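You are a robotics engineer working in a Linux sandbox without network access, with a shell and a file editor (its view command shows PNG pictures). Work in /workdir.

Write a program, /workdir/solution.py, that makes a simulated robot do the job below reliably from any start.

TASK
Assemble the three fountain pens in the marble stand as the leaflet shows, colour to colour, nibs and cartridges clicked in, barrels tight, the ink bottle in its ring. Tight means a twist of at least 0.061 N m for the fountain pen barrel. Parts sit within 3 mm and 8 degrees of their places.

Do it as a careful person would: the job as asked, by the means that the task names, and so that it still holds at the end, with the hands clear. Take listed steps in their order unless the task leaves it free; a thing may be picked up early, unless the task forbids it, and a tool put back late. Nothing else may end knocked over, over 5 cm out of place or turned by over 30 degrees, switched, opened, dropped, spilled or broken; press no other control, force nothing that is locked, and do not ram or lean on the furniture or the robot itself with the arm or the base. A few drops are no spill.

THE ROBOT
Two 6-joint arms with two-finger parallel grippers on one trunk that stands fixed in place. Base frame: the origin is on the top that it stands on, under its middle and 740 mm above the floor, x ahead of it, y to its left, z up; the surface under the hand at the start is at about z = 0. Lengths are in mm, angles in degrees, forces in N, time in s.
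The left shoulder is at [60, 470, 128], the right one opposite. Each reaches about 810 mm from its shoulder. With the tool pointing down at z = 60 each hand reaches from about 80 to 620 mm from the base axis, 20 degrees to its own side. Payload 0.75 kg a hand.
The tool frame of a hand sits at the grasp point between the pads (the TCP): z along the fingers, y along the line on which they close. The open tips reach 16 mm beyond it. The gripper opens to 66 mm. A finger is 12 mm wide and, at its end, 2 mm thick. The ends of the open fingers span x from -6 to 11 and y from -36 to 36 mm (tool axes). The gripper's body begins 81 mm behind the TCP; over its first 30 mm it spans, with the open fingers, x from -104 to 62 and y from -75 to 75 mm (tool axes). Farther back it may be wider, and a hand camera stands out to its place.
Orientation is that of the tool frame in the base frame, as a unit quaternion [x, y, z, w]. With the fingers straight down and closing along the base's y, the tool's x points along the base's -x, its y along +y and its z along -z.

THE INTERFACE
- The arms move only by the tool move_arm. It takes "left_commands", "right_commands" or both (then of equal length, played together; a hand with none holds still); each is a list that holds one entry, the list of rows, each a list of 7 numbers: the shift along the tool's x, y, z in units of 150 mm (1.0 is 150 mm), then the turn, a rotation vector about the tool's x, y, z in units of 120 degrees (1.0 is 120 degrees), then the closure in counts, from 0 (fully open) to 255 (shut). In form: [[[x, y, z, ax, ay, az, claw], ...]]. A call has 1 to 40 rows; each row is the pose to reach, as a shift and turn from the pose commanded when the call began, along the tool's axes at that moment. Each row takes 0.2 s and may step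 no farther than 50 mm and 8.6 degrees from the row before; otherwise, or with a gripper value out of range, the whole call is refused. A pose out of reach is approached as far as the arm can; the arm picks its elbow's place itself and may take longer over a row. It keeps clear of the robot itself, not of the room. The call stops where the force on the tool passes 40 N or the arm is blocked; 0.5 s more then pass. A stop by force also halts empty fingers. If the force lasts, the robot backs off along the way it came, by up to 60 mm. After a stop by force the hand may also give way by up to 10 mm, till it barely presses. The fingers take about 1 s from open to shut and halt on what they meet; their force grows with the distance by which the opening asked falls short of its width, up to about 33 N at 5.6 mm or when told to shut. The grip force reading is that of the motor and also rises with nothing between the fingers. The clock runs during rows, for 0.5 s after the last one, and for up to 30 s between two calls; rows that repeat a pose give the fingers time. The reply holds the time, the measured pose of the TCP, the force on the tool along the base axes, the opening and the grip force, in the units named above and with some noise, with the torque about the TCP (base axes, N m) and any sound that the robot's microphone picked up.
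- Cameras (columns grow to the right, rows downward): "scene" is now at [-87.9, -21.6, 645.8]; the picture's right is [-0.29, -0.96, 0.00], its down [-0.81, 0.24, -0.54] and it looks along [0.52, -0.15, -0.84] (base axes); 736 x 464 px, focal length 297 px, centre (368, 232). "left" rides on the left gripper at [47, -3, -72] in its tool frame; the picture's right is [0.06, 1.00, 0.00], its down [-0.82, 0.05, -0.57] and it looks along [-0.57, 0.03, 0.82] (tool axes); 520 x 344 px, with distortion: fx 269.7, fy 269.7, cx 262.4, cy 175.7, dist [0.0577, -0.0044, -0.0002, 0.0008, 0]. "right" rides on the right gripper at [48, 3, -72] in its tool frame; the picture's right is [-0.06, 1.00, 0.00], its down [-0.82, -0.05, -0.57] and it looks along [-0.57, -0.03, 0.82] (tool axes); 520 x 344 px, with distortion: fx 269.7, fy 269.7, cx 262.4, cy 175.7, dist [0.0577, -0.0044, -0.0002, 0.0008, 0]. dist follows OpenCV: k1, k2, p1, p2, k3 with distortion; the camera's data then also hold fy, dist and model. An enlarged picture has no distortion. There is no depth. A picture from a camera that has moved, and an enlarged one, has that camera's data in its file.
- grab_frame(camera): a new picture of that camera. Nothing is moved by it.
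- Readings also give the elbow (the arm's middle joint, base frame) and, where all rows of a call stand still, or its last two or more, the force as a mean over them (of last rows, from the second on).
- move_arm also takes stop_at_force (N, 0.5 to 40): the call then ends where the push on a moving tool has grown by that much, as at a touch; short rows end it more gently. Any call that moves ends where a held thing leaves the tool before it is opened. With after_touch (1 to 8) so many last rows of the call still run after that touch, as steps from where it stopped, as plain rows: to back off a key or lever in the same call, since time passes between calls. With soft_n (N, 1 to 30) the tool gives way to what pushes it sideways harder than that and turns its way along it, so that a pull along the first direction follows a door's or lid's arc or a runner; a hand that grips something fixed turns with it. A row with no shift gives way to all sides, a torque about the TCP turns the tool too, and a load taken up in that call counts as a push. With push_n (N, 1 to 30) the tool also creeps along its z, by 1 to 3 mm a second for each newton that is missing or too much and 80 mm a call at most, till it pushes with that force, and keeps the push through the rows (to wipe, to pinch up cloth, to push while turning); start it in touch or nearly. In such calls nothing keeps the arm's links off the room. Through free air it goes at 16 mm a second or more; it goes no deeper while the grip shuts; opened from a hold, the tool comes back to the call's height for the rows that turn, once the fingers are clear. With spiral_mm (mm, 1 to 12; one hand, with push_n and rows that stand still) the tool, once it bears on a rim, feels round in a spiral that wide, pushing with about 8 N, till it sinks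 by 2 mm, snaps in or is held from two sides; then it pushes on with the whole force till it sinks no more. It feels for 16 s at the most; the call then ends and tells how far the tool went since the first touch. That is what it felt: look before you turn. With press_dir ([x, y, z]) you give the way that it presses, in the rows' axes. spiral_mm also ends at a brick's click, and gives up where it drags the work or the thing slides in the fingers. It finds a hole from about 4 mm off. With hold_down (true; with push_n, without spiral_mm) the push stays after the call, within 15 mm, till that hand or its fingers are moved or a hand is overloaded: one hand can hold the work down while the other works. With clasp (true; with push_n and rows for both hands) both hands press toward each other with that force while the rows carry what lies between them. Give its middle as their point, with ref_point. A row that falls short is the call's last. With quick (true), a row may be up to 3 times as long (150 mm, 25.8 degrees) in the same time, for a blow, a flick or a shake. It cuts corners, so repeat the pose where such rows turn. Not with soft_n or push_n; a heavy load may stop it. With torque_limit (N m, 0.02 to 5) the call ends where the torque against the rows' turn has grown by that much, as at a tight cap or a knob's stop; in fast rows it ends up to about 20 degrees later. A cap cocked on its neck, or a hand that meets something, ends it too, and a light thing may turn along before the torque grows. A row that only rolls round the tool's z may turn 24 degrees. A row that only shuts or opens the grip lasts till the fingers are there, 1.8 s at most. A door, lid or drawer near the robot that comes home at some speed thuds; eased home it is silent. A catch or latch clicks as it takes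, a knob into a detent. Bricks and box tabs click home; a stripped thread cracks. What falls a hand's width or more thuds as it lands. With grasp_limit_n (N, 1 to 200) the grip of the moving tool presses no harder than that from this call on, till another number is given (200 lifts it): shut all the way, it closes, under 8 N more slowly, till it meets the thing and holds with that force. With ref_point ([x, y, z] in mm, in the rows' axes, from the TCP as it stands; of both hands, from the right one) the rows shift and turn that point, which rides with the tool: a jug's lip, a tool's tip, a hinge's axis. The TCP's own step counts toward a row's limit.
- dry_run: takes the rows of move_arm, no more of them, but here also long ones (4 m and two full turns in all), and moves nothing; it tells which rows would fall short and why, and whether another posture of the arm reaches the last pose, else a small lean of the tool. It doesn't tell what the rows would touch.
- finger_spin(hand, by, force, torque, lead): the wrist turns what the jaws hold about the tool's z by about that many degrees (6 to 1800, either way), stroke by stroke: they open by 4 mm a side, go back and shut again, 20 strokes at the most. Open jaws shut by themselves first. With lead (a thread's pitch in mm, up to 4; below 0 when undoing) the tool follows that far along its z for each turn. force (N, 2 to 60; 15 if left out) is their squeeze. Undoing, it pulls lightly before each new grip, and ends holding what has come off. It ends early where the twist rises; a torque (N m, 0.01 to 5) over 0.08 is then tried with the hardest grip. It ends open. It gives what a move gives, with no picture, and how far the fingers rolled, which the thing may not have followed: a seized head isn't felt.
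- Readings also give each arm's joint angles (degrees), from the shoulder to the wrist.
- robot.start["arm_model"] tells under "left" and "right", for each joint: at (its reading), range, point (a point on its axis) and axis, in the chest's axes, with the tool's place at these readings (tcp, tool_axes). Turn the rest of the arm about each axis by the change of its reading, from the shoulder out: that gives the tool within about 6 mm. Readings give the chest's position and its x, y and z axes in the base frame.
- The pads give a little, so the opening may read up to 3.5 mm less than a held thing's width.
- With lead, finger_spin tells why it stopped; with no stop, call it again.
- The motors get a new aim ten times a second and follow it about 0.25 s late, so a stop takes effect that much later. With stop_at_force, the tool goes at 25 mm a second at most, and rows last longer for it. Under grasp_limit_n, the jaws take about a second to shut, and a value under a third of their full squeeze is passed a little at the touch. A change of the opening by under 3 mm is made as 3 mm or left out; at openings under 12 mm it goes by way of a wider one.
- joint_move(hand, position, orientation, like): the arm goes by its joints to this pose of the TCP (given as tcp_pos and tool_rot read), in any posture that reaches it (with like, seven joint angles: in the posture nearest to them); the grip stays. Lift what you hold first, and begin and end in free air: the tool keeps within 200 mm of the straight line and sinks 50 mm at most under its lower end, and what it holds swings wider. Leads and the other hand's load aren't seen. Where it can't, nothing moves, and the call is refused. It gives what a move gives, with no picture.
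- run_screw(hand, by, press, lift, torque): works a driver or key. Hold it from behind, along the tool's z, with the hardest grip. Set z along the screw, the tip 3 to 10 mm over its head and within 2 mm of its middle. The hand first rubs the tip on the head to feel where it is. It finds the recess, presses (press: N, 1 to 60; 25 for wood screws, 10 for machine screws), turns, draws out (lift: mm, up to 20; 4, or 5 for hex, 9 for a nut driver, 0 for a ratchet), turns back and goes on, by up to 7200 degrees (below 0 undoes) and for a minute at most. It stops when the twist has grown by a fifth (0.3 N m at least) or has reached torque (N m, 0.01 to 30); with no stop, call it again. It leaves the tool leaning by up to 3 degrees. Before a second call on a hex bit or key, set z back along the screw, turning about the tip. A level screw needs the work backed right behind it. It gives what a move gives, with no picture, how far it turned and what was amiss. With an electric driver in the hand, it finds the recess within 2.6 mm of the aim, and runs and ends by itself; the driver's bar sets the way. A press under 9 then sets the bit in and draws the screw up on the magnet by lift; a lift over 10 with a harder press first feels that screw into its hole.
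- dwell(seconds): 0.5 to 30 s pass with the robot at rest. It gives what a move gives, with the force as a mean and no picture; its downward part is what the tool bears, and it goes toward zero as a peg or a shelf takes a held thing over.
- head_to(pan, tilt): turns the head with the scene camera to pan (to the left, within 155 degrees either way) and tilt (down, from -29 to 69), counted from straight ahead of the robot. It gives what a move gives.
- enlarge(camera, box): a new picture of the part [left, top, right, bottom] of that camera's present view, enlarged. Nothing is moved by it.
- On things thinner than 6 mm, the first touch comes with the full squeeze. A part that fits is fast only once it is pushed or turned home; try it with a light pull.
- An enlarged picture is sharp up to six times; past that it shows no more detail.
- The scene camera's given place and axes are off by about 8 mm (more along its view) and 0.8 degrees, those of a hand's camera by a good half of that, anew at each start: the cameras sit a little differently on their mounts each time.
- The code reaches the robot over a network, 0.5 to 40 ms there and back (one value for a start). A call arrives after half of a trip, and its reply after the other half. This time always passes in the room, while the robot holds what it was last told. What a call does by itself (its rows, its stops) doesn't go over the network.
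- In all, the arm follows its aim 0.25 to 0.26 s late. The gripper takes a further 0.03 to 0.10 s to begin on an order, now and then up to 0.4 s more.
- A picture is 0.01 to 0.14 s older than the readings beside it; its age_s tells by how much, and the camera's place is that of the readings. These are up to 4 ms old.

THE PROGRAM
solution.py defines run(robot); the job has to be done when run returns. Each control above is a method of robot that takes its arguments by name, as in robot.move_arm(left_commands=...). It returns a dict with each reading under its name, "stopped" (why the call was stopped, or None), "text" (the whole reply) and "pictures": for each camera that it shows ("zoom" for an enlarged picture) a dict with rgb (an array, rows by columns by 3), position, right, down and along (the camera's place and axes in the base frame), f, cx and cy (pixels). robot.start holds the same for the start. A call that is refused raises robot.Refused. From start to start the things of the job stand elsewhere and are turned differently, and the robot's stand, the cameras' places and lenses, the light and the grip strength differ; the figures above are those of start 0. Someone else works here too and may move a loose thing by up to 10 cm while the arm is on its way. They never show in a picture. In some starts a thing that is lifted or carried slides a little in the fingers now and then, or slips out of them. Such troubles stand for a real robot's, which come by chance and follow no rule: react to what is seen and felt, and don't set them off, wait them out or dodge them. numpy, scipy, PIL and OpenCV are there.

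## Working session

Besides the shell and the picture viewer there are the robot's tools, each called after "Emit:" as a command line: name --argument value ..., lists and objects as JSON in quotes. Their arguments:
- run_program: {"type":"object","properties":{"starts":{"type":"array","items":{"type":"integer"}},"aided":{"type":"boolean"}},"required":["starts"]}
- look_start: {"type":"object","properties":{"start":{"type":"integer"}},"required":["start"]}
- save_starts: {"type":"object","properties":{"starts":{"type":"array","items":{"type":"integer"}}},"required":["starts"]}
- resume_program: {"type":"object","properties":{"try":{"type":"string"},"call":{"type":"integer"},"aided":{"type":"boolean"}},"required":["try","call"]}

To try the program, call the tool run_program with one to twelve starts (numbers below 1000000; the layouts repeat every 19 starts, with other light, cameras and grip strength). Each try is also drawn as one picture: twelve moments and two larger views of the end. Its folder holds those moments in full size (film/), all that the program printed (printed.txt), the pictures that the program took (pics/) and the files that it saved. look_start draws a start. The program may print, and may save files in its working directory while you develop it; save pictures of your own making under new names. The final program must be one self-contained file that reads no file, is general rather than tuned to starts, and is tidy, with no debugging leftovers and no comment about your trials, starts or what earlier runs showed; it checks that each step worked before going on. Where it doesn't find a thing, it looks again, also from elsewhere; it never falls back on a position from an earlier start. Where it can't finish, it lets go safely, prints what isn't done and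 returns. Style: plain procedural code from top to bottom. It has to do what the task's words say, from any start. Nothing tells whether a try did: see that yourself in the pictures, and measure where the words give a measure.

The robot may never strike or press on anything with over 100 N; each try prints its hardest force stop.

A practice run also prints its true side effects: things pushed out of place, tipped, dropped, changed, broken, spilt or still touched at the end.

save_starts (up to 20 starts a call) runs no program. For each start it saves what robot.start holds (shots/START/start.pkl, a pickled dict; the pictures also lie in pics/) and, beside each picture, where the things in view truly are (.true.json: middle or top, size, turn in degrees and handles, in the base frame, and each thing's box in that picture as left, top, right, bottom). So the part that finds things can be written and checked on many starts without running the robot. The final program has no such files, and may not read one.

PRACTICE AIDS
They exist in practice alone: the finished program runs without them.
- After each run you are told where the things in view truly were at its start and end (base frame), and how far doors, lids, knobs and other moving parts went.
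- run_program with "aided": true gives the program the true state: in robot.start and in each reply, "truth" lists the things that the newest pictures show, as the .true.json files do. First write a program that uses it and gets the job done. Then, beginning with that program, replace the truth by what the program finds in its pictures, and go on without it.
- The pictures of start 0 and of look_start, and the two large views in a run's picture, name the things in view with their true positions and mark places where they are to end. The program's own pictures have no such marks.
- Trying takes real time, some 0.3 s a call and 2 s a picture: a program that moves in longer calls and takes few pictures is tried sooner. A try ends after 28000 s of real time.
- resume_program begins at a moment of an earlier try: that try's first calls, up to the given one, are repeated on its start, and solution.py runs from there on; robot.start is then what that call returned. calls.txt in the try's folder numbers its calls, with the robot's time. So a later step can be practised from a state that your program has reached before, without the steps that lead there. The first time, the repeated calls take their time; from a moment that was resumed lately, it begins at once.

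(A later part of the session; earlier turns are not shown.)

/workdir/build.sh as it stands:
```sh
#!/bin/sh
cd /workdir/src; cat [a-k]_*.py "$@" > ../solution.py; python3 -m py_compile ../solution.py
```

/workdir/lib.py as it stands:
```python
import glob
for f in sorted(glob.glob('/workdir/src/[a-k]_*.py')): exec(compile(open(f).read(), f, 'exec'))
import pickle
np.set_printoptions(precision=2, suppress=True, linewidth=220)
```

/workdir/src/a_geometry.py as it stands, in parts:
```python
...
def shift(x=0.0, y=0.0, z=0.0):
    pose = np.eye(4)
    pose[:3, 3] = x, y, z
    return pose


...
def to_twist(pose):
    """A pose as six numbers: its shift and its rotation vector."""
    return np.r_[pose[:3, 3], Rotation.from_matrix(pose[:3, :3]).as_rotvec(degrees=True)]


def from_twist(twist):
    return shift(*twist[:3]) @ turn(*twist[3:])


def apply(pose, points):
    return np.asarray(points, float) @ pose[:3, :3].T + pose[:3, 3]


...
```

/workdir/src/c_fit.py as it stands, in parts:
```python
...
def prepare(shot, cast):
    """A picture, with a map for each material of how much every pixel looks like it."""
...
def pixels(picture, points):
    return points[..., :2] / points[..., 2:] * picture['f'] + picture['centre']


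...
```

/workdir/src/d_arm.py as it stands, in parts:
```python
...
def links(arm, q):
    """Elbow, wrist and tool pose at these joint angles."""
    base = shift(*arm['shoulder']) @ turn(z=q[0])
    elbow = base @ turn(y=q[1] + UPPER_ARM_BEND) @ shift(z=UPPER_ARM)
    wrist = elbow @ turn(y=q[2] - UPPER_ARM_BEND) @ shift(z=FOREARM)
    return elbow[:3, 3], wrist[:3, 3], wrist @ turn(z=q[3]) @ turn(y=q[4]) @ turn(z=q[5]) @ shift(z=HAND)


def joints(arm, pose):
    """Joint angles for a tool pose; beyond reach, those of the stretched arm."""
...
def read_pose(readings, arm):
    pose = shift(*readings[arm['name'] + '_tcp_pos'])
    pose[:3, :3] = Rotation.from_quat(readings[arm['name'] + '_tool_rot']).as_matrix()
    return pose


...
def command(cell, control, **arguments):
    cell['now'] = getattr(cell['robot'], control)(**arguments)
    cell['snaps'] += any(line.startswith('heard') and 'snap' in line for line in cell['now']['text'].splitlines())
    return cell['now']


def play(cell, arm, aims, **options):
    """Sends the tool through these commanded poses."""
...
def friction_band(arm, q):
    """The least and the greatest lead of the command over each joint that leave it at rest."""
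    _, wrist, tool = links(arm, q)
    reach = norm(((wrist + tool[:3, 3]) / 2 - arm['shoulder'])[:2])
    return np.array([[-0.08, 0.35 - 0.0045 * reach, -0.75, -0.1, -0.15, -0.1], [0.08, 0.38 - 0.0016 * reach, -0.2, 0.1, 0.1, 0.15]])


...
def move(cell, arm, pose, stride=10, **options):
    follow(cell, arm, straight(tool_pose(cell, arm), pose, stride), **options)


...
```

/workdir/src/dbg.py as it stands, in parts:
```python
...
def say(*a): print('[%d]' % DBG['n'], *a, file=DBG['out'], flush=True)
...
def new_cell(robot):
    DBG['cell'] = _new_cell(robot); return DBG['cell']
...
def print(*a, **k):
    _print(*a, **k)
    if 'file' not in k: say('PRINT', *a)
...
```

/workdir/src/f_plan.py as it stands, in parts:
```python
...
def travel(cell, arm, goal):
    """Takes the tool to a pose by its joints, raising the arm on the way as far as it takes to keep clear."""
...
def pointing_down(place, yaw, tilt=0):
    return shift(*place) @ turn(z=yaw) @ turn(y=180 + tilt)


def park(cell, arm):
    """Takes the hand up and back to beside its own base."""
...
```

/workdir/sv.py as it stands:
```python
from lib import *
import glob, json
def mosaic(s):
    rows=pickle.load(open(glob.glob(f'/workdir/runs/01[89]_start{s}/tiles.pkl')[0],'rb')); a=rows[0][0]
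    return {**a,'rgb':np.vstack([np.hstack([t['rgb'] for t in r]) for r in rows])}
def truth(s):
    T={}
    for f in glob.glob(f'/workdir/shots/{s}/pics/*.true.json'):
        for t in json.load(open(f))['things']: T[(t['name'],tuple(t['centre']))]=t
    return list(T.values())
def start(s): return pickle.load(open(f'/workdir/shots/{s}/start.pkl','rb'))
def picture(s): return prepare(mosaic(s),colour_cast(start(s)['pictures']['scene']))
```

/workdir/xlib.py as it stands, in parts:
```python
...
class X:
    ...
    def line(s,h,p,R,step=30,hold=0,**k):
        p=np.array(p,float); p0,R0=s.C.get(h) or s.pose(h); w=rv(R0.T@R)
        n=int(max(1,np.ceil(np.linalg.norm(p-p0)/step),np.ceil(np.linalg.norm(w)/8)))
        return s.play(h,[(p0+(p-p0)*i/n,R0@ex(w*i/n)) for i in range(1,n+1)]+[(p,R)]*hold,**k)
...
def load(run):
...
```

```bash
cd /workdir; sed -n '/=== red nib/,$p' runs/021_start14/trace.txt | grep -v -e saved -e choose_grasp | cut -c1-150
```

```text
[141] assemble === red nib  t=235 real 144
[145]   look #20 red nib m0.89 moved [-2.9  1.5  0.1] lean [-0.5 -0.1] yaw 0.1 est-true [2.8 2.6 0.1] tilt 0
[149]   look #21 red nib m0.93 moved [ 1.3  1.1 -0.6] lean [0.5 0.5] yaw 0.0 est-true [ 3.5  3.2 -0.4] tilt 0
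[153]   settle [-0.1 -0.3  0.4]
[154]   shut_on F [-5.2  5.1  0. ] w 14.2 g 33
[156]   load #22 m0.86 tip moved [-1.2  0.4  0.2] turn [-0.5 -0.7 -0.1] est-true [ 3.   3.  -0.4] tilt 1
[160]   look #23 red cap m0.90 moved [1.2 2.9 4.6] lean [0.  0.3] yaw 0.1 est-true [4.9 3.7 4.6] tilt 0
[161]   load #24 m0.87 tip moved [0.5 0.1 0.1] turn [-0.1  0.5  0. ] est-true [4.3 1.5 1. ] tilt 1
[165]   settle [-0.  -0.  -0.4]
[180]   lower [-0.6 -0.5 -0.4 -0.   0.1 -0. ] F [ 1.6 -3.6  3.7] w 14.2 g 33
[181]   push 8 N [ 0.8 -0.4 -2.8 -0.1 -0.3 -0.2] F [-0.9  3.   8.4] w 14.2 g 33
[182]     heard: snap
[182]   push 12 N [-0.4 -1.5 -4.3 -0.4 -0.2 -0.2] F [-0.6 -2.6 15.1] w 14.2 g 33
[185] assemble === blue nib  t=299 real 171
[189]   look #25 blue nib m0.85 moved [-0.4  1.  -0.1] lean [-0.5 -0.1] yaw 0.2 est-true [ 1.9  3.  -0.1] tilt 0
[193]   look #26 blue nib m0.92 moved [ 1.2  1.5 -0.8] lean [0.6 0.5] yaw 0.0 est-true [ 2.4  4.1 -0.9] tilt 0
[198]   settle [ 1.  -0.1  0.4]
[199]   shut_on F [ 0.5 -0.1 -0.4] w 14.2 g 33
[201]   load #27 m0.85 tip moved [-0.3  0.   0.4] turn [-0.   0.1 -0.1] est-true [ 2.7  3.  -1.5] tilt 0
[205]   look #28 blue cap m0.88 moved [1.2 2.6 4.1] lean [0.1 0.1] yaw 0.1 est-true [4.4 4.2 4.2] tilt 0
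[206]   load #29 m0.83 tip moved [-0.3 -0.  -0.1] turn [ 0.  -0.4 -0. ] est-true [4.5 1.7 1.1] tilt 1
[211]   settle [-0.6  0.2 -0.2]
[214]   lower [ 0.2 -1.2 41.4 -0.2  0.1  0.1] F [  3.2 -13.1   3.3] w 14.2 g 32
[215] PRINT blue nib: it stuck 41 mm above its seat
[217]   load #30 m0.85 tip moved [ 0.1 -0.   0. ] turn [ 0.   0.1 -0.1] est-true [4.7 1.9 0.5] tilt 1
[221]   look #31 blue cap m0.93 moved [0.1 0.1 4.5] lean [0.  0.2] yaw -0.0 est-true [4.4 4.3 4.5] tilt 0
[222]   load #32 m0.84 tip moved [0.3 0.  0.1] turn [-0.   0.3 -0.1] est-true [5.1 1.9 0.5] tilt 1
[227]   settle [ 0.7 -1.  -0.2]
[240]   lower [-0.2 -1.3  6.5 -0.2 -0.  -0. ] F [ 0.2 -2.1  4.7] w 14.2 g 32
[241]   push 8 N [ 0.4  1.5 -0.6  0.6 -0.5 -0.3] F [-1.1  3.5  2.5] w 14.2 g 33
[242]     heard: snap
[242]   push 12 N [ 0.1 -0.8 -4.2  0.  -0.5 -0.3] F [  0.9 -12.8  15.1] w 14.2 g 33
[245] assemble === yellow nib  t=383 real 209
[250]   look #33 yellow nib m0.85 moved [-1.7 -0.4  0.3] lean [-0.6 -0. ] yaw 0.1 est-true [2.2 2.5 0.3] tilt 0
[254]   look #34 yellow nib m0.86 moved [ 0.2 -0.1 -0.7] lean [-0.6 -0.1] yaw 0.0 est-true [ 2.4  2.4 -0.4] tilt 0
[257]   settle [-0.3  0.4 -0.4]
[258]   shut_on F [ 1.5 -0.5  5.6] w 14.2 g 33
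[260]   load #35 m0.88 tip moved [ 0.9 -0.3  0.3] turn [ 0.4  0.4 -0.1] est-true [ 2.   3.3 -1.2] tilt 0
[263]   look #36 yellow cap m0.91 moved [ 0.1 -0.8  4.1] lean [0. 0.] yaw 0.0 est-true [2.7 0.5 4.1] tilt 0
[264]   load #37 m0.87 tip moved [-0.  0.  0.] turn [-0.  -0.  -0.1] est-true [3.6 1.5 0.5] tilt 0
[269]   settle [ 0.2 -0.9 -0.8]
[284]   lower [-0.1 -1.  -0.7 -0.2  0.1 -0.1] F [ 0.9 -2.7  3.8] w 14.2 g 33
[285]   push 8 N [ 1.1  1.1 -2.9  0.3 -0.4 -0.2] F [-1.2  0.5 10. ] w 14.2 g 33
[286]     heard: snap
[286]   push 12 N [ 1.2 -0.3 -3.3  0.  -0.4 -0.4] F [ 3.1 -7.1 16.4] w 14.2 g 33
[289] assemble === red cartridge  t=447 real 235
[303]   look #38 stand m0.88 moved [ 0.4 -3.2 -0.6] lean [-2.9  2. ] yaw 2.7 est-true [ 4.1 -1.1 -0.6] tilt 0
[303]     misses [0.2]
[305]   look #39 stand m0.87 moved [ 2.   0.9 -0.5] lean [-0.1 -0.1] yaw -0.0 est-true [ 1.9  5.6 -0.5] tilt 0
[305]     misses [1.2 1.1]
[307]   look #40 stand m0.95 moved [-1.6  0.3 -0.8] lean [ 0.2 -0.1] yaw 0.1 est-true [-1.1  3.7 -0.8] tilt 0
[307]     misses [1.8 1.4 1.5]
[309]   look #41 stand m0.92 moved [ 0.1  0.2 -0.3] lean [-0.1  0.2] yaw 0.1 est-true [ 0.4  2.1 -0.3] tilt 0
[309]     misses [1.7 1.3 1.7 0.7]
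[309]   calibrate right error [-0.4 -0.4  0.2  2.3 -0.9  1.6  0.4 -0.1 -2.3] offset [-4.4  0.8  0. ] mount [-1.2 -3.  13.1  0.6 -0.4 -0. ]
[311]    STOP: stopped in row 21 (right hand): the arm was blocked (upper arm on something outside); the commanded pose is now the measured one
[311] PRINT red cartridge: the right arm stopped: stopped in row 21 (right hand): the arm was blocked (upper arm on something outside); the commanded 
[312]    STOP: stopped in row 8 (right hand): the arm was blocked (upper arm on something outside); the commanded pose is now the measured one
[312] PRINT py", line 1414, in g
    r = f(*a, **k)
  File "solution.py", line 1332, in assemble
    recover(cell, part)
    ~~~~~~~^^^^^^^^^^^^
  File "solution.py", line 1315, in recover
    move(cell, arm, shift(z=45) @ tool_pose(cell, arm), 7)
    ~~~~^^^^^^^^^^^^^^^^^^^^^^^^^^^^^^^^^^^^^^^^^^^^^^^^^^
  File "solution.py", line 548, in move
    follow(cell, arm, straight(tool_pose(cell, arm), pose, stride), **options)
    ~~~~~~^^^^^^^^^^^^^^^^^^^^^^^^^^^^^^^^^^^^^^^^^^^^^^^^^^^^^^^^^^^^^^^^^^^^
  File "solution.py", line 544, in follow
    play(cell, arm, aims[1:], **options)
    ~~~~^^^^^^^^^^^^^^^^^^^^^^^^^^^^^^^^
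  File "solution.py", line 512, in play
    raise Setback(f"the {arm['name']} arm stopped: {reply['stopped']}")
<run_path>.Setback: the right arm stopped: stopped in row 8 (right hand): the arm was blocked (upper arm on something outside); the commanded pose is 

[312] end real 260
```

```bash
cd /workdir && python3 - <<'E'
from lib import *
L=pickle.load(open('runs/021_start14/log.pkl','rb'))
for e in L[-5:]:
    r=e['r']; print(e['name'],r['right_tcp_pos'],r['right_joint angles'],r['right_elbow'],r['right_force'])
print(L[-2]['r']['text'])
E
ls runs/021_start14/film
```

```text
move_arm [218.8, -80.1, 129.9] [61.9, 6.5, 0.0, 102.8, 14.8, 59.0, -56.7] [103.8, -388.1, 419.0] [-1.1, -0.7, 3.6]
00_0s.png
01_36s.png
02_75s.png
03_97s.png
04_122s.png
05_153s.png
06_191s.png
07_232s.png
08_295s.png
09_353s.png
10_438s.png
11_502s.pngTraceback (most recent call last):
  File "<stdin>", line 4, in <module>
KeyError: 'right_tcp_pos'
```

View /workdir/runs/021_start14/film.png

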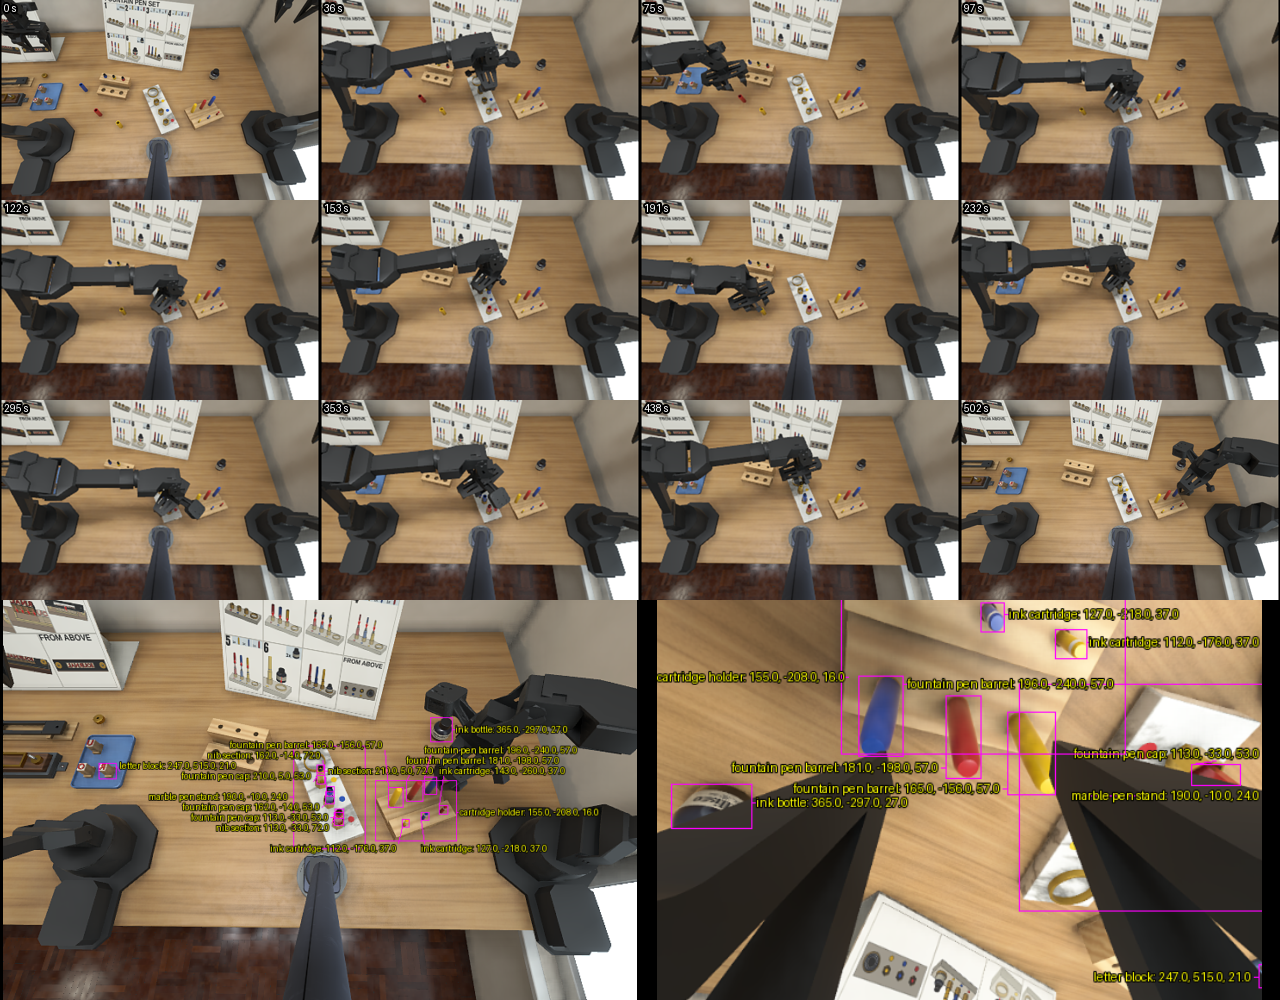

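```bash
cd /workdir && python3 - <<'E'
from lib import *
L=pickle.load(open('runs/021_start14/log.pkl','rb'))
for e in L[-4:]:
    r=e['r']
    if 'right_tcp_pos' in r: print(e['name'],r['right_tcp_pos'],r['right_joint angles'],r['right_elbow'],r['right_force'])
print(L[-2]['r']['text'])
for s in range(19):
    st=pickle.load(open(f'shots/{s}/start.pkl','rb'))
    import json
    T=[t for f in ('scene','left','right') for t in json.load(open(f'shots/{s}/pics/000_{f}.true.json'))['things']]
    print(s,st['right_elbow'],st['right_joint angles'][:2],[t['centre'][:2] for t in T if 'thumb' in t['name']][:1],[t['centre'][:2] for t in T if 'letter' in t['name']][:2],[(t['centre'][:2]) for t in T if 'cartridge' in t['name'] and 'ink' in t['name']][:3])
E
```

```text
move_arm [218.5, -80.4, 128.6] [61.9, 6.6, 0.0, 102.9, 14.9, 59.0, -56.6] [103.9, -387.2, 419.1] [0.2, -0.4, 3.2]
move_arm [157.2, -234.3, 138.9] [67.4, -21.0, 0.0, 128.8, 0.2, 66.1, 23.8] [40.1, -518.0, 429.3] [-0.7, -1.4, -3.1]
move_arm [160.2, -228.6, 167.8] [67.5, -21.0, 0.0, 123.0, 0.0, 72.3, 23.6] [40.1, -518.0, 429.3] [0.9, 3.0, 4.1]
clock: 499.9
left_tcp_pos: [229.9, 469.9, 327.5]
left_tool_rot: [-0.001, 1.0, 0.0, -0.005]
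left_force: [0.4, -0.4, 0.5]
left_torque: [0.0, 0.0, -0.02]
left_width: 29.0
left_grasp_force: 0.0
left_joint angles: [0.0, -31.6, 0.0, 99.6, 0.0, 112.6, 0.0]
left_elbow: [-46.0, 470.1, 414.9]
right_tcp_pos: [157.2, -234.3, 138.9]
right_tool_rot: [-0.37, 0.927, 0.039, 0.036]
right_force: [-0.7, -1.4, -3.1]
right_torque: [-0.08, 0.11, 0.0]
right_width: 42.6
right_grasp_force: 0.1
right_joint angles: [67.4, -21.0, 0.0, 128.8, 0.2, 66.1, 23.8]
right_elbow: [40.1, -518.0, 429.3]
right joints allow a turn about the tool's z of: [150.0, -190.0]
the right upper arm leant on something, up to 43 N
chest position: [-0.0, 0.0, 128.0]
chest axes: [[1.0, 0.0, 0.0], [0.0, 1.0, 0.0], [0.0, 0.0, 1.0]]
head pan, tilt: [0.1, 66.0]
hardest press of base, trunk or arm so far: 43 N
stops so far: 1
stopped in row 21 (right hand): the arm was blocked (upper arm on something outside); the commanded pose is now the measured one
0 [56.1, -473.0, 433.9] [36.1, -12.2] [[405.0, 540.0]] [[313.0, 515.0], [313.0, 515.0]] [[119.0, -323.0], [107.0, -279.0], [96.0, -236.0]]
1 [-8.0, -503.1, 424.0] [26.0, -25.6] [[405.0, 540.0]] [[313.0, 515.0], [313.0, 515.0]] [[86.0, -274.0], [90.0, -229.0], [86.0, -274.0]]
2 [58.1, -470.9, 434.0] [20.4, -11.7] [[405.0, 540.0]] [[313.0, 515.0], [313.0, 515.0]] [[173.0, -345.0], [155.0, -304.0], [138.0, -262.0]]
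3 [104.2, -462.0, 431.0] [10.3, -2.8] [[405.0, 540.0]] [[313.0, 515.0], [313.0, 515.0]] [[225.0, -310.0], [225.0, -265.0], [225.0, -220.0]]
4 [81.0, -453.9, 433.1] [37.2, -6.4] [] [] [[266.0, -309.0], [278.0, -265.0], [290.0, -222.0]]
5 [20.0, -487.9, 431.0] [24.5, -19.5] [[405.0, 540.0]] [[313.0, 515.0], [313.0, 515.0]] [[141.0, -322.0], [135.0, -278.0], [128.0, -233.0]]
6 [84.9, -461.9, 433.0] [16.6, -6.3] [[405.0, 540.0]] [[313.0, 515.0], [313.0, 515.0]] [[224.0, -359.0], [216.0, -315.0], [209.0, -270.0]]
7 [80.9, -453.9, 432.9] [37.3, -6.3] [] [] [[241.0, -276.0], [245.0, -231.0], [241.0, -276.0]]
8 [61.0, -469.9, 433.9] [-0.6, -11.1] [[405.0, 540.0]] [[313.0, 515.0], [313.0, 515.0]] [[328.0, -289.0], [302.0, -252.0], [276.0, -216.0]]
9 [105.9, -432.9, 428.1] [38.8, -0.2] [] [] [[282.0, -235.0], [269.0, -192.0], [257.0, -149.0]]
10 [91.0, -433.9, 430.1] [49.0, -2.3] [] [] [[332.0, -214.0], [343.0, -170.0], [353.0, -127.0]]
11 [89.1, -462.0, 432.0] [16.3, -5.7] [[405.0, 490.0]] [[313.0, 465.0], [313.0, 465.0]] [[206.0, -399.0], [214.0, -355.0], [222.0, -311.0]]
12 [-11.0, -500.1, 424.1] [22.8, -25.8] [[405.0, 540.0]] [[313.0, 515.0], [247.0, 465.0]] [[124.0, -306.0], [124.0, -306.0], [124.0, -306.0]]
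13 [1.0, -492.1, 427.2] [20.5, -23.1] [[405.0, 540.0]] [[313.0, 515.0], [313.0, 515.0]] [[269.0, -318.0], [258.0, -274.0], [248.0, -230.0]]
14 [88.0, -469.0, 433.0] [2.8, -6.1] [[405.0, 590.0]] [[313.0, 565.0], [313.0, 565.0]] [[143.0, -260.0], [127.0, -218.0], [112.0, -176.0]]
15 [93.1, -444.9, 430.8] [37.3, -3.4] [] [] [[288.0, -308.0], [282.0, -263.0], [275.0, -218.0]]
16 [36.0, -475.9, 433.0] [13.5, -15.9] [] [] [[284.0, -314.0], [258.0, -277.0], [233.0, -240.0]]
17 [13.7, -468.0, 430.1] [-2.7, -19.9] [] [] []
18 [91.9, -444.9, 431.0] [37.7, -3.7] [[405.0, 540.0]] [[313.0, 515.0], [313.0, 515.0]] [[294.0, -284.0], [313.0, -243.0], [333.0, -202.0]]
```

```bash
cd /workdir && python3 - <<'E'
from sv import *
ims=[]
for s in (14,0,11,1,4,9,7,10,15,16,17,2):
    shot=start(s)['pictures']['scene']; p=prepare(shot,np.zeros(3))
    g=np.moveaxis(np.mgrid[800:-250:-3,-300:-1000:-3,0:1],0,-1)[:,:,0]
    w=pixels(p,apply(inv(p['pose']),g)).astype(np.float32); im=cv2.remap(shot['rgb'],w[...,0],w[...,1],cv2.INTER_LINEAR).copy()
    for y in range(-400,-1000,-100): u=int((-300-y)/3); cv2.line(im,(u,0),(u,400),(255,255,0),1); cv2.putText(im,str(-y),(u-14,12),0,.35,(255,0,0))
    cv2.putText(im,str(s),(2,340),0,.6,(0,255,0),2); ims.append(im)
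cv2.imwrite('tmp/m.png',np.vstack([np.hstack(ims[:6]),np.hstack(ims[6:])])[:,:,::-1])
E
```

```text
(no output)
```

View /workdir/tmp/m.png

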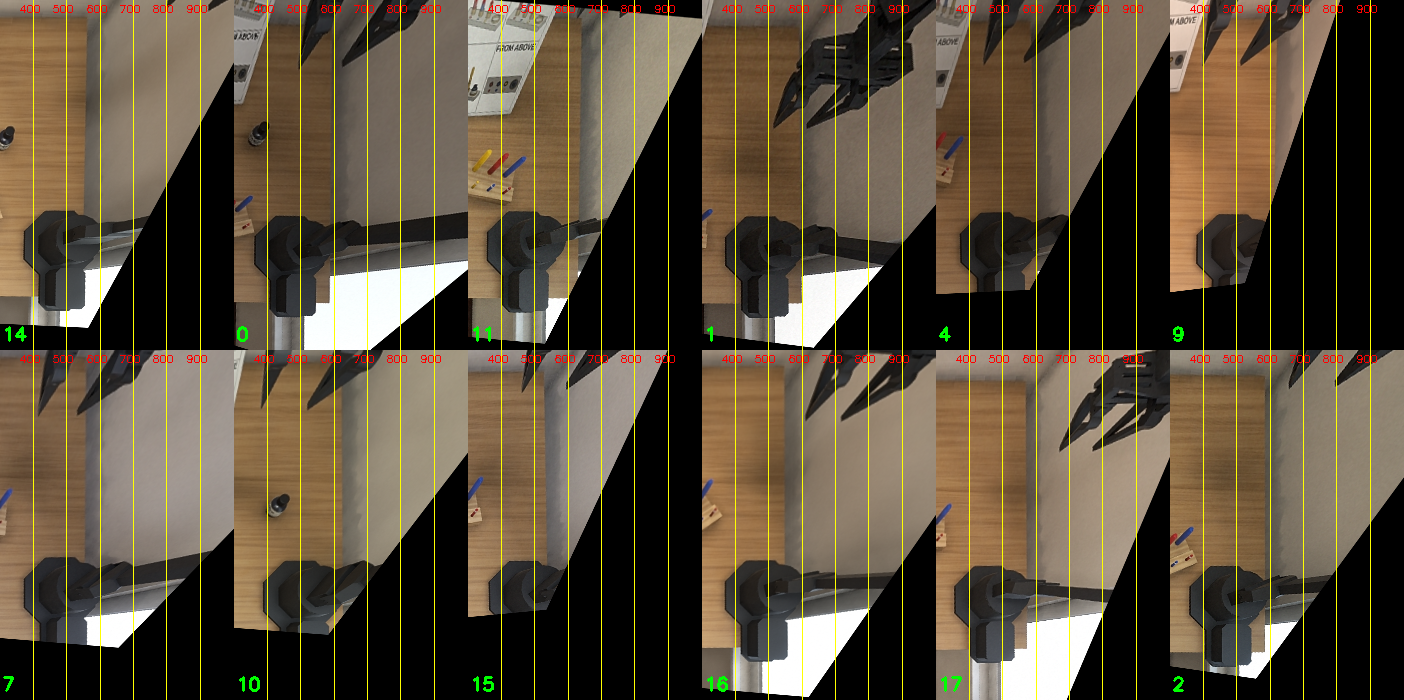

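```bash
cd /workdir && cat > fr.py <<'E'
from lib import *
import sys
def table(run):
    L=pickle.load(open(f'runs/{run}/log.pkl','rb')); R=[]; prev={}
    for k,e in enumerate(L):
        r=e['r']
        if 'left_tcp_pos' not in r: continue
        for h in('left','right'):
            arm={'name':h,'shoulder':np.array([60,470 if h=='left' else -470,128.])}; q=joints(arm,read_pose(r,arm))
            rows=e['args'].get(h+'_commands')
            if rows and h in prev and not r['stopped']:
                aim=e['aims'][h]@from_twist(np.array(rows[0][-1][:6])*[150,150,150,120,120,120]); qc=joints(arm,aim)
                P=links(arm,q)[2]; J=np.array([np.r_[(links(arm,q+d)[2]-links(arm,q-d)[2])[:3,3]/1000,np.radians(to_twist(links(arm,q+d)[2]@inv(links(arm,q-d)[2]))[3:])]/np.radians(.2) for d in np.eye(6)*.1])
                _,wr,tool=links(arm,q)
                R.append(dict(k=k+1,h=h,q=q,q0=prev[h],qc=qc,qc0=joints(arm,e['aims'][h]),tau=-J@np.r_[r[h+'_force'],r[h+'_torque']],n=len(rows[0]),reach=norm(((wr+tool[:3,3])/2-arm['shoulder'])[:2]),band=friction_band(arm,q),w=r[h+'_width'],F=np.array(r[h+'_force']),qr=np.delete(r[h+'_joint angles'],2)))
            prev[h]=q
    return R
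if __name__=='__main__':
  np.set_printoptions(precision=2)
  for run in sys.argv[1:]:
    R=table(run)
    for h in('left','right'):
        S=[r for r in R if r['h']==h]
        if len(S)<30: continue
        lead=np.array([r['qc']-r['q'] for r in S]); tau=np.array([r['tau'] for r in S]); reach=np.array([r['reach'] for r in S]); dq=np.array([r['q']-r['q0'] for r in S]); dc=np.array([r['qc']-r['qc0'] for r in S])
        print(run,h,len(S))
        for j in range(6):
            A=np.c_[np.radians(lead[:,j]),np.ones(len(S)),reach-400]; ok=np.ones(len(S),bool)
            for _ in range(3):
                c=np.linalg.lstsq(A[ok],tau[ok,j],rcond=None)[0]; res=A@c-tau[:,j]; ok=np.abs(res)<3*res[ok].std()
            out='  q%d K %.1f zero-lead %.2f slope %.4f rms %.3f'%(j+1,c[0],np.degrees(-c[1]/c[0]),np.degrees(-c[2]/c[0]),res[ok].std())
            for name,m in(('neg big',dq[:,j]<-3),('neg small',(dq[:,j]<-.15)&(dq[:,j]>-1)),('pos small',(dq[:,j]>.15)&(dq[:,j]<1)),('pos big',dq[:,j]>3)):
                b=np.array([r['band'][int(name[0]=='p'),j] for r in S]); v=(lead[:,j]-b)[m]
                if len(v)>2: out+=' | %s %.2f+-%.2f'%(name,np.median(v),1.48*np.median(np.abs(v-np.median(v))))
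            print(out)
E
python3 fr.py 021_start14 021_start0 021_start9
```

```text
021_start14 left 229
  q1 K 42.2 zero-lead 0.02 slope 0.0000 rms 0.269 | neg big 0.09+-0.11 | neg small 0.08+-0.05 | pos small 0.09+-0.19 | pos big 0.06+-0.15
  q2 K 83.5 zero-lead -1.08 slope -0.0031 rms 1.253 | neg big -0.11+-0.16 | neg small -0.06+-0.16 | pos small 0.06+-0.13 | pos big 0.15+-0.17
  q3 K 245.4 zero-lead -0.33 slope 0.0003 rms 1.381 | neg big 0.07+-0.36 | neg small 0.13+-0.24 | pos small 0.32+-0.18 | pos big 0.26+-0.27
  q4 K 15.5 zero-lead -0.06 slope 0.0006 rms 0.133 | neg small 0.09+-0.08 | pos small -0.07+-0.13
  q5 K -69.1 zero-lead 0.18 slope -0.0010 rms 1.319 | neg big -0.08+-0.28 | neg small -0.11+-0.17 | pos small -0.19+-0.20 | pos big -0.15+-0.28
  q6 K 1.6 zero-lead 0.04 slope -0.0008 rms 0.032 | neg big -0.08+-0.31 | neg small 0.08+-0.19 | pos small -0.07+-0.13 | pos big 0.10+-0.11
021_start0 left 56
  q1 K 20.8 zero-lead 0.17 slope 0.0028 rms 0.361 | neg big 0.00+-0.02 | pos small 0.33+-0.08 | pos big 0.01+-0.05
  q2 K -9.0 zero-lead 0.82 slope -0.0014 rms 1.036 | neg big -0.12+-0.16 | neg small -0.14+-0.17 | pos small -0.21+-0.18 | pos big 0.03+-0.47
  q3 K 191.5 zero-lead -0.54 slope -0.0005 rms 1.658 | neg big 0.16+-0.21 | pos small 0.48+-0.50 | pos big 0.16+-0.14
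  q4 K 5.6 zero-lead 0.24 slope -0.0025 rms 0.139 | neg big 0.00+-0.37 | neg small 0.06+-0.15 | pos small -0.13+-0.11 | pos big 0.06+-0.06
  q5 K -180.4 zero-lead 0.14 slope 0.0003 rms 1.707 | neg big -0.08+-0.16 | neg small -0.44+-0.60 | pos big 0.16+-0.21
  q6 K 0.3 zero-lead 1.16 slope -0.0044 rms 0.027 | neg big -0.18+-0.22 | neg small 0.00+-0.23 | pos small 0.11+-0.08 | pos big -0.25+-0.16
021_start0 right 77
  q1 K 0.2 zero-lead 12.83 slope -0.0775 rms 0.365 | neg big 0.05+-0.16 | neg small -0.08+-0.04 | pos small 0.01+-0.12 | pos big -0.09+-0.15
  q2 K 75.6 zero-lead -0.85 slope -0.0003 rms 1.256 | neg big -0.05+-0.09 | neg small -0.05+-0.13 | pos small 0.12+-0.18 | pos big -0.05+-0.38
  q3 K 209.3 zero-lead -0.52 slope 0.0001 rms 1.484 | neg big 0.00+-0.29 | neg small -0.13+-0.21 | pos small -0.05+-0.16 | pos big -0.06+-0.12
  q4 K 3.4 zero-lead 0.23 slope -0.0021 rms 0.162 | neg big -0.08+-0.17 | neg small -0.05+-0.17 | pos small -0.22+-0.16 | pos big 0.18+-0.17
  q5 K 42.6 zero-lead 0.02 slope 0.0057 rms 1.301 | neg big 0.06+-0.28 | neg small 0.13+-0.14 | pos small 0.19+-0.37 | pos big 0.01+-0.17
  q6 K -0.8 zero-lead 0.41 slope -0.0049 rms 0.024 | neg big -0.01+-0.28 | neg small 0.01+-0.15 | pos small -0.10+-0.29 | pos big -0.09+-0.12
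021_start9 left 225
  q1 K 27.7 zero-lead 0.05 slope 0.0002 rms 0.318 | neg big 0.12+-0.15 | neg small -0.02+-0.21 | pos small 0.08+-0.14 | pos big 0.16+-0.13
  q2 K 28.4 zero-lead -1.31 slope -0.0045 rms 1.512 | neg big -0.07+-0.38 | neg small 0.17+-0.39 | pos small 0.06+-0.20 | pos big 0.18+-0.33
  q3 K 153.6 zero-lead -0.62 slope -0.0014 rms 2.580 | neg big -0.17+-0.38 | neg small 0.25+-0.37 | pos small 0.03+-0.36 | pos big 0.08+-0.49
  q4 K 1.9 zero-lead -0.15 slope 0.0032 rms 0.121 | neg big -0.03+-0.10 | neg small 0.04+-0.10 | pos small -0.10+-0.14 | pos big -0.02+-0.07
  q5 K -42.8 zero-lead 0.53 slope 0.0020 rms 2.098 | neg big 0.16+-0.20 | neg small 0.09+-0.36 | pos small -0.12+-0.30 | pos big 0.09+-0.25
  q6 K -0.0 zero-lead -3.74 slope 0.0206 rms 0.026 | neg big 0.06+-0.31 | neg small 0.17+-0.14 | pos small -0.11+-0.18 | pos big 0.07+-0.24
021_start9 right 205
  q1 K 12.0 zero-lead 0.19 slope 0.0012 rms 0.311 | neg big 0.20+-0.41 | neg small 0.19+-0.32 | pos small -0.07+-0.12 | pos big -0.04+-0.20
  q2 K 20.4 zero-lead -1.85 slope -0.0048 rms 1.642 | neg big 0.35+-0.54 | neg small 0.05+-0.29 | pos small -0.07+-0.33 | pos big 0.00+-0.33
  q3 K 219.7 zero-lead -0.55 slope -0.0006 rms 2.344 | neg big -0.20+-0.69 | neg small 0.62+-0.68 | pos small 0.20+-0.37 | pos big -0.10+-0.36
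  q4 K 12.0 zero-lead 0.01 slope 0.0006 rms 0.123 | neg big -0.12+-0.19 | neg small 0.11+-0.14 | pos small 0.04+-0.20 | pos big 0.05+-0.16
  q5 K -82.8 zero-lead 0.29 slope 0.0022 rms 2.230 | neg big 0.15+-0.35 | neg small -0.12+-0.34 | pos small -0.14+-0.47 | pos big 0.13+-0.39
  q6 K 0.4 zero-lead -0.09 slope 0.0008 rms 0.032 | neg big 0.20+-0.48 | neg small 0.09+-0.26 | pos small -0.23+-0.15 | pos big -0.19+-0.06
```

```bash
cd /workdir && python3 - <<'E'
from fr import *
np.set_printoptions(precision=2,formatter={'float':lambda v:'%5.2f'%v})
R=table('021_start9')
for r in R:
    if r['h']=='right' and 470<r['k']<545: print(r['k'],'%2d'%r['n'],'lead',r['qc']-r['q'],'dq',np.clip(r['q']-r['q0'],-9,9),'tau',r['tau'][:5])
E
grep -n -A40 "=== red barrel" runs/021_start9/trace.txt | cut -c1-150
```

```text
472  5 lead [-0.09 -0.14 -0.01  0.43 -0.43 -0.51] dq [ 0.74  2.15  0.80 -0.06 -2.99  0.31] tau [-0.06  1.26  1.23  0.05  0.12]
473  3 lead [-0.10 -0.12  0.04  0.59 -0.33 -0.62] dq [ 0.01  1.01  0.34  0.14 -1.58 -0.22] tau [ 0.33  1.90  2.03  0.09  0.43]
474  1 lead [-0.18 -0.20  0.05  0.62 -0.25 -0.92] dq [ 0.07  0.11  0.06  0.14 -0.08  0.14] tau [ 0.02  1.38  1.41  0.07  0.28]
475  1 lead [-0.20 -0.60  0.10  0.56 -0.37 -0.69] dq [-0.04  0.05 -0.05  0.09  0.12 -0.41] tau [-0.25  1.31  1.73 -0.14  0.56]
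476  1 lead [-0.17 -0.57 -0.25  0.20  0.09 -0.48] dq [-0.03 -0.03  0.35  0.36 -0.46 -0.20] tau [ 0.06  1.29  2.44  0.01  0.79]
477  7 lead [-0.10 -1.40 -0.87 -0.08  0.28  0.03] dq [ 0.01 -2.21 -2.51 -0.80  4.67  1.31] tau [ 0.04 -2.16 -1.39 -0.04  0.12]
479 28 lead [ 0.09 -0.81 -0.75 -0.13  0.02 -0.13] dq [ 9.00  9.00 -9.00 -8.89  9.00  9.00] tau [ 0.30  0.56  1.23  0.08  0.95]
480  4 lead [ 0.01 -2.01 -0.18  0.14 -0.18 -0.54] dq [ 0.15 -1.12  6.23 -0.27 -4.84  0.05] tau [-0.70  0.69  4.68 -0.23  4.36]
483  3 lead [ 0.09 -0.76 -0.28  0.03 -0.57  0.01] dq [-1.49  1.48 -1.80  0.23 -0.50 -1.80] tau [ 0.07 -0.77 -2.55  0.07 -2.36]
484  1 lead [ 0.01 -2.60  0.59  0.07 -0.68  0.09] dq [ 0.23  0.06  0.76 -0.20 -1.04  0.31] tau [ 0.27  1.29  4.92  0.10  4.33]
485  1 lead [-0.16 -2.60  0.52  0.22 -0.54 -0.07] dq [ 0.05 -0.30  0.54 -0.01 -0.21  0.01] tau [-0.14  1.23  5.00 -0.08  4.41]
486  1 lead [-0.25 -2.47  0.32  0.31 -0.39 -0.22] dq [ 0.00 -0.12  0.16 -0.01 -0.06  0.05] tau [-0.25  1.13  4.80 -0.08  4.24]
487  1 lead [-0.31 -2.40  0.23  0.36 -0.33 -0.30] dq [ 0.00  0.00 -0.03  0.00  0.02 -0.00] tau [-0.09 -0.02  3.28 -0.02  3.40]
488  3 lead [-0.23 -2.32  0.35  0.32 -0.50 -0.27] dq [-0.06 -0.09  0.50  0.02 -0.41 -0.04] tau [-0.04  1.00  4.79  0.04  4.25]
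489  4 lead [-0.15 -2.35  0.44  0.27 -0.52 -0.25] dq [-0.03 -0.02  0.76  0.01 -0.75 -0.01] tau [ 0.08  1.63  4.94  0.04  4.05]
490  4 lead [-0.16 -2.19  0.15  0.26 -0.40 -0.21] dq [ 0.02 -0.27  1.16  0.00 -0.88 -0.05] tau [-0.15  0.08  3.06 -0.06  2.94]
491  4 lead [-0.16 -2.22  0.15  0.26 -0.38 -0.24] dq [-0.01 -0.03  0.76 -0.00 -0.73  0.02] tau [-0.49  0.88  4.68 -0.15  4.05]
492  3 lead [-0.16 -2.13 -0.00  0.32 -0.33 -0.47] dq [-0.01 -0.19  1.00 -0.03 -0.79  0.18] tau [-0.21  1.37  4.71 -0.04  3.80]
493  3 lead [-0.16 -2.03 -0.07  0.35 -0.37 -0.59] dq [-0.00 -0.13  0.79 -0.01 -0.66  0.02] tau [-0.36  0.83  4.76 -0.13  4.09]
494  4 lead [-0.13 -1.92  0.37  0.25 -0.44 -0.41] dq [-0.02 -0.07  0.27  0.07 -0.61 -0.17] tau [-0.40  1.63  4.37 -0.12  3.28]
495  1 lead [ 0.01 -1.27 -0.49 -0.00 -0.03  0.03] dq [-0.01 -0.02  0.02  0.00  0.00 -0.01] tau [ 0.16 -2.03 -2.67  0.03 -1.47]
496  8 lead [-0.04 -0.43 -0.67  0.03 -0.30 -0.07] dq [ 0.05  2.31 -9.00 -0.05  9.00  0.32] tau [ 0.17 -2.93 -4.98 -0.07 -3.88]
498  4 lead [-0.10 -1.86 -0.54  0.00  0.08 -0.04] dq [ 1.40 -1.34  1.80 -0.02  0.55  1.20] tau [ 0.37 -1.17  0.71  0.25  1.60]
499  4 lead [-0.10 -2.04  0.01  0.05 -0.38 -0.23] dq [-0.10 -1.19  5.94 -0.02 -4.59 -0.03] tau [-0.22  1.59  5.13  0.07  4.35]
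502  3 lead [-0.08 -1.19  0.84  0.02 -1.19 -0.14] dq [-1.30  1.76 -2.59 -0.01 -0.20 -1.16] tau [ 0.14 -1.77 -4.49 -0.01 -3.70]
503  1 lead [-0.10 -2.41  0.48  0.06 -0.49 -0.14] dq [ 0.03 -0.56  2.61 -0.06 -2.14  0.01] tau [-0.12  1.13  4.82 -0.03  4.26]
504  1 lead [-0.11 -2.24 -0.01  0.02 -0.32 -0.01] dq [-0.01 -0.37  0.27  0.09  0.71 -0.13] tau [-0.03 -1.95 -0.09 -0.01  1.06]
505  1 lead [-0.13 -1.75  0.01  0.10 -0.53 -0.21] dq [ 0.01  0.00 -0.98 -0.15 -0.15  0.46] tau [ 0.09 -2.42 -2.78 -0.09 -1.50]
506  1 lead [-0.09 -1.42  0.84  0.07 -0.86 -0.04] dq [-0.04  0.03 -0.14  0.14  0.20 -0.46] tau [-0.03 -1.54 -2.21  0.01 -1.36]
507  6 lead [-0.11 -1.45  0.40  0.05 -0.55  0.01] dq [ 0.03 -0.12  1.17 -0.01 -0.80  0.07] tau [-0.36  1.65  3.49 -0.01  2.60]
508  5 lead [-0.02 -1.64 -0.06 -0.03 -0.38  0.02] dq [-0.08 -0.04  1.33  0.07 -0.93  0.01] tau [-0.10  1.17  3.46  0.16  2.76]
509  3 lead [ 0.03 -2.29  0.58 -0.03 -0.94 -0.02] dq [ 0.02  0.09  0.18 -0.11 -0.22  0.04] tau [ 0.55 -0.42  2.00  0.11  2.17]
510  4 lead [ 0.07 -2.36  0.35  0.07 -0.61 -0.10] dq [-0.01 -0.12  1.17 -0.06 -1.15  0.03] tau [-0.44  1.34  5.13 -0.16  4.28]
511  3 lead [ 0.06 -2.35  0.30  0.23 -0.47 -0.13] dq [ 0.05 -0.13  0.88 -0.05 -0.86 -0.07] tau [ 0.11  1.40  4.99  0.12  4.08]
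512  3 lead [-0.01 -2.22  0.14  0.25 -0.25 -0.09] dq [ 0.06 -0.20  0.92  0.05 -0.89 -0.07] tau [ 0.12  1.02  4.76  0.08  3.98]
513  4 lead [-0.07 -2.03 -0.19  0.17 -0.16  0.03] dq [-0.03 -0.17  0.97  0.07 -0.69 -0.11] tau [-0.18  1.16  4.95  0.01  4.02]
514  3 lead [-0.09 -1.80  0.16  0.02 -0.37  0.12] dq [-0.02 -0.06  0.31  0.14 -0.47  0.08] tau [-0.17  1.08  3.85  0.08  2.99]
515  5 lead [-0.06 -1.74  0.10 -0.06 -0.45 -0.17] dq [-0.05  0.09  0.82 -0.04 -0.64  0.30] tau [-0.41  1.04  3.97 -0.14  3.14]
516  4 lead [-0.04 -1.74 -0.05  0.06 -0.15 -0.16] dq [-0.00 -0.02  0.85 -0.17 -1.00 -0.26] tau [ 0.12  0.59  3.45 -0.01  2.84]
517  4 lead [ 0.00 -1.68  0.47  0.14 -0.55 -0.14] dq [-0.03 -0.06  0.12  0.06 -0.21 -0.03] tau [ 0.23  1.07  2.86  0.10  2.03]
518  1 lead [ 0.01 -1.27 -0.49 -0.00 -0.03  0.03] dq [-0.01 -0.02  0.02  0.00  0.00 -0.01] tau [-0.37 -0.46 -0.23 -0.12  0.01]
519  8 lead [-0.00 -0.33 -0.95 -0.12 -0.08 -0.02] dq [ 0.01  1.32 -9.00  0.10  9.00  0.20] tau [ 0.14 -1.97 -4.38  0.01 -3.49]
521  4 lead [ 0.08 -1.70 -1.12 -0.08  0.23  0.17] dq [ 1.36  0.23 -2.64 -0.25  3.97  1.23] tau [-0.22 -2.79 -1.31 -0.19  0.19]
522  3 lead [ 0.18 -2.04  0.01 -0.02 -0.51 -0.03] dq [-0.04 -1.68  5.74 -0.03 -4.31  0.24] tau [ 0.25  1.59  5.11  0.08  4.32]
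525  3 lead [-0.11 -0.62 -0.63 -0.01 -0.38 -0.02] dq [-1.15  1.36 -1.33 -0.12 -1.03 -0.67] tau [ 0.48 -0.70 -2.75  0.12 -2.61]
526  1 lead [-0.03 -2.38  0.31 -0.05 -0.56  0.00] dq [-0.10 -0.03  0.70  0.09 -0.74  0.14] tau [-0.21  1.65  5.14  0.08  4.35]
527  1 lead [ 0.14 -2.24  0.29 -0.24 -0.60 -0.06] dq [-0.05 -0.32  0.33  0.12 -0.06 -0.05] tau [-0.36  0.81  4.58 -0.17  4.19]
528  1 lead [ 0.20 -1.95  0.03 -0.23 -0.28 -0.13] dq [ 0.03 -0.09  0.24 -0.12 -0.35  0.04] tau [-0.24  0.67  3.93 -0.11  3.57]
529  1 lead [ 0.16 -0.67 -0.18 -0.21 -0.29 -0.04] dq [ 0.08  0.31 -0.17 -0.02  0.54 -0.14] tau [ 0.13 -1.99 -4.30 -0.14 -3.30]
530  1 lead [-0.05 -2.48  0.78  0.13 -0.77 -0.04] dq [ 0.18  0.08 -0.07 -0.33 -0.52  0.15] tau [-0.53  0.70  3.77 -0.21  3.42]
531  4 lead [-0.14 -2.65  1.04  0.17 -0.94 -0.07] dq [-0.11 -0.04  0.82  0.24 -0.64 -0.08] tau [-0.12  1.86  5.14  0.13  4.16]
532  4 lead [-0.17 -2.39  0.49  0.19 -0.67 -0.13] dq [ 0.00 -0.40  1.46 -0.01 -1.06  0.05] tau [-0.04  1.12  4.85  0.18  4.18]
533  4 lead [-0.02 -2.10  0.10  0.10 -0.41 -0.07] dq [-0.15 -0.33  1.11  0.09 -0.94 -0.12] tau [-0.32  0.90  4.46  0.07  3.83]
534  4 lead [ 0.07 -1.99 -0.13  0.10 -0.26 -0.07] dq [-0.01 -0.12  0.94 -0.01 -0.82  0.03] tau [-0.44  0.59  4.35 -0.03  3.88]
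535  4 lead [ 0.11 -1.97 -0.20  0.16 -0.28 -0.16] dq [ 0.04  0.02  0.80 -0.07 -0.66  0.08] tau [-0.22  1.16  4.85  0.05  4.01]
536  3 lead [ 0.12 -1.92  0.09  0.21 -0.39 -0.25] dq [ 0.01 -0.08  0.46 -0.02 -0.63  0.04] tau [-0.13  1.01  4.33  0.02  3.55]
537  4 lead [ 0.05 -1.88 -0.01  0.08 -0.27 -0.36] dq [ 0.06 -0.03  0.89  0.13 -0.82  0.09] tau [ 0.13  1.24  4.27  0.11  3.35]
538  4 lead [-0.02 -1.89  0.51  0.11 -0.79 -0.18] dq [ 0.03  0.02  0.17 -0.07 -0.14 -0.21] tau [-0.04  1.91  4.33  0.11  3.07]
539  1 lead [ 0.02 -1.11 -0.80 -0.08  0.28  0.21] dq [-0.02 -0.19  0.33  0.08 -0.31 -0.18] tau [-0.22 -1.69 -1.30 -0.13 -0.29]
540  8 lead [-0.03 -0.56 -0.31 -0.11 -0.53  0.17] dq [-0.03  1.92 -9.00  0.01  9.00  0.09] tau [-0.16 -2.74 -4.85 -0.08 -3.72]
541 26 lead [-0.64 -0.24 -0.28 -0.11 -0.19 -0.58] dq [-9.00 -9.00  9.00 -0.63  9.00  2.47] tau [-0.10 -0.01  1.57 -0.06  1.11]
178:[463] assemble === red barrel  t=734 real 387
179-[463]   choose_grasp 1.1 right around 90 tilt -15
180-[467]   look #64 red barrel m0.88 moved [ 2.1 -1.6  2.6] lean [-0.2 -0.7] yaw 0.1 est-true [-5.7  1.6  2.1] tilt 0
181-[467]   choose_grasp 1.1 right around 75 tilt -15
182-[471]   look #65 red barrel m0.93 moved [-0.1  0.5 -1.5] lean [-0.5 -0.9] yaw -0.0 est-true [-5.6  2.3  0.6] tilt 0
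183-[475]   settle [-0.2 -0.3  0. ]
184-[476]   shut_on F [3.5 3.4 3.5] w 14.4 g 33
185-[478]   load #66 m0.92 tip moved [-0.5 -0.7 -0.5] turn [ 0.6  0.  -0.5] est-true [-4.8  2.5  0.9] tilt 1
186-[481]   look #67 red cap m0.69 moved [-0.1  0.3  0.6] lean [-0.8 -0.7] yaw -0.3 est-true [-5.2  3.9  0.7] tilt 0
187-[482]   load #68 m0.94 tip moved [ 0.1  0.1 -0. ] turn [-0.1  0.1  0. ] est-true [-6.3  2.4  0. ] tilt 1
188-[487]   settle [ 0.4 -0.6  0.2]
189-[494]   lower [ 0.4  1.2 23.1  0.4 -0.2 -0.2] F [ 9.  14.4  4.8] w 14.4 g 33
190-[495] PRINT red barrel: it stuck 23 mm above its seat
191-[497]   load #69 m0.93 tip moved [-0.  0. -0.] turn [-0.1 -0.1 -0. ] est-true [-6.2  2.5 -1. ] tilt 0
192-[500]   look #70 red cap m0.70 moved [-0. -0.  1.] lean [-0.9 -0.7] yaw -0.3 est-true [-5.2  3.9  1. ] tilt 0
193-[501]   load #71 m0.94 tip moved [ 0.  0. -0.] turn [-0.   0.1 -0. ] est-true [-5.5  2.7 -0.3] tilt 1
194-[506]   settle [-0.7 -0.9 -5.3]
195-[517]   lower [ 1.   0.8  9.1  0.3 -0.1 -0.1] F [6.5 8.8 3. ] w 14.4 g 33
196-[518] PRINT red barrel: it stuck 9 mm above its seat
197-[520]   load #72 m0.97 tip moved [-0.1  0.1  0. ] turn [-0.1 -0.1  0.1] est-true [-5.8  2.3 -1. ] tilt 0
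198-[523]   look #73 red cap m0.67 moved [ 0.1 -0.   0.6] lean [-0.7 -0.7] yaw -1.0 est-true [-5.3  3.9  0.6] tilt 0
199-[524]   load #74 m0.93 tip moved [0. 0. 0.] turn [-0.  0.  0.] est-true [-5.8  2.7 -0.3] tilt 1
200-[529]   settle [0.8 1.1 1.5]
201-[538]   lower [-0.5  0.3 15.5  0.  -0.   0.1] F [ 8.7 13.   4.9] w 14.4 g 33
202-[539] PRINT red barrel: it stuck 16 mm above its seat
203-[540] PRINT not done red barrel
204-[542] saved end
205-[542] end real 443
```

```bash
cd /workdir && cat > src/x2.py <<'E'
def _run(robot):
    cell = new_cell(robot); arm = cell['arms'][0]; park(cell, cell['arms'][1]); park(cell, arm)
    np.set_printoptions(formatter={'float': lambda v: '%5.2f' % v})
    def show(tag):
        P = read_pose(cell['now'], arm); say(tag, 'lead', joints(arm, arm['aim']) - joints(arm, P), 'cart', arm['aim'][:3, 3] - P[:3, 3])
    for place in ((250, 120, 190), (330, 0, 150)):
        goal = pointing_down(place, -50); travel(cell, arm, shift(z=30) @ goal); move(cell, arm, goal); show('arrive')
        for k in range(4): command(cell, 'dwell', seconds=1); show('dwell')
        for k in range(14): play(cell, arm, [arm['aim']]); show('row1')
        for k in range(5): play(cell, arm, [arm['aim']] * 15); show('row15')
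        for k in range(3): command(cell, 'dwell', seconds=5); show('dwell5')
        for k in range(14): play(cell, arm, [shift(z=-2) @ arm['aim']]); show('down2')
        for k in range(14): play(cell, arm, [shift(z=2) @ arm['aim']]); show('up2')
E
./build.sh dbg.py x2.py
```

```text
(no output)
```

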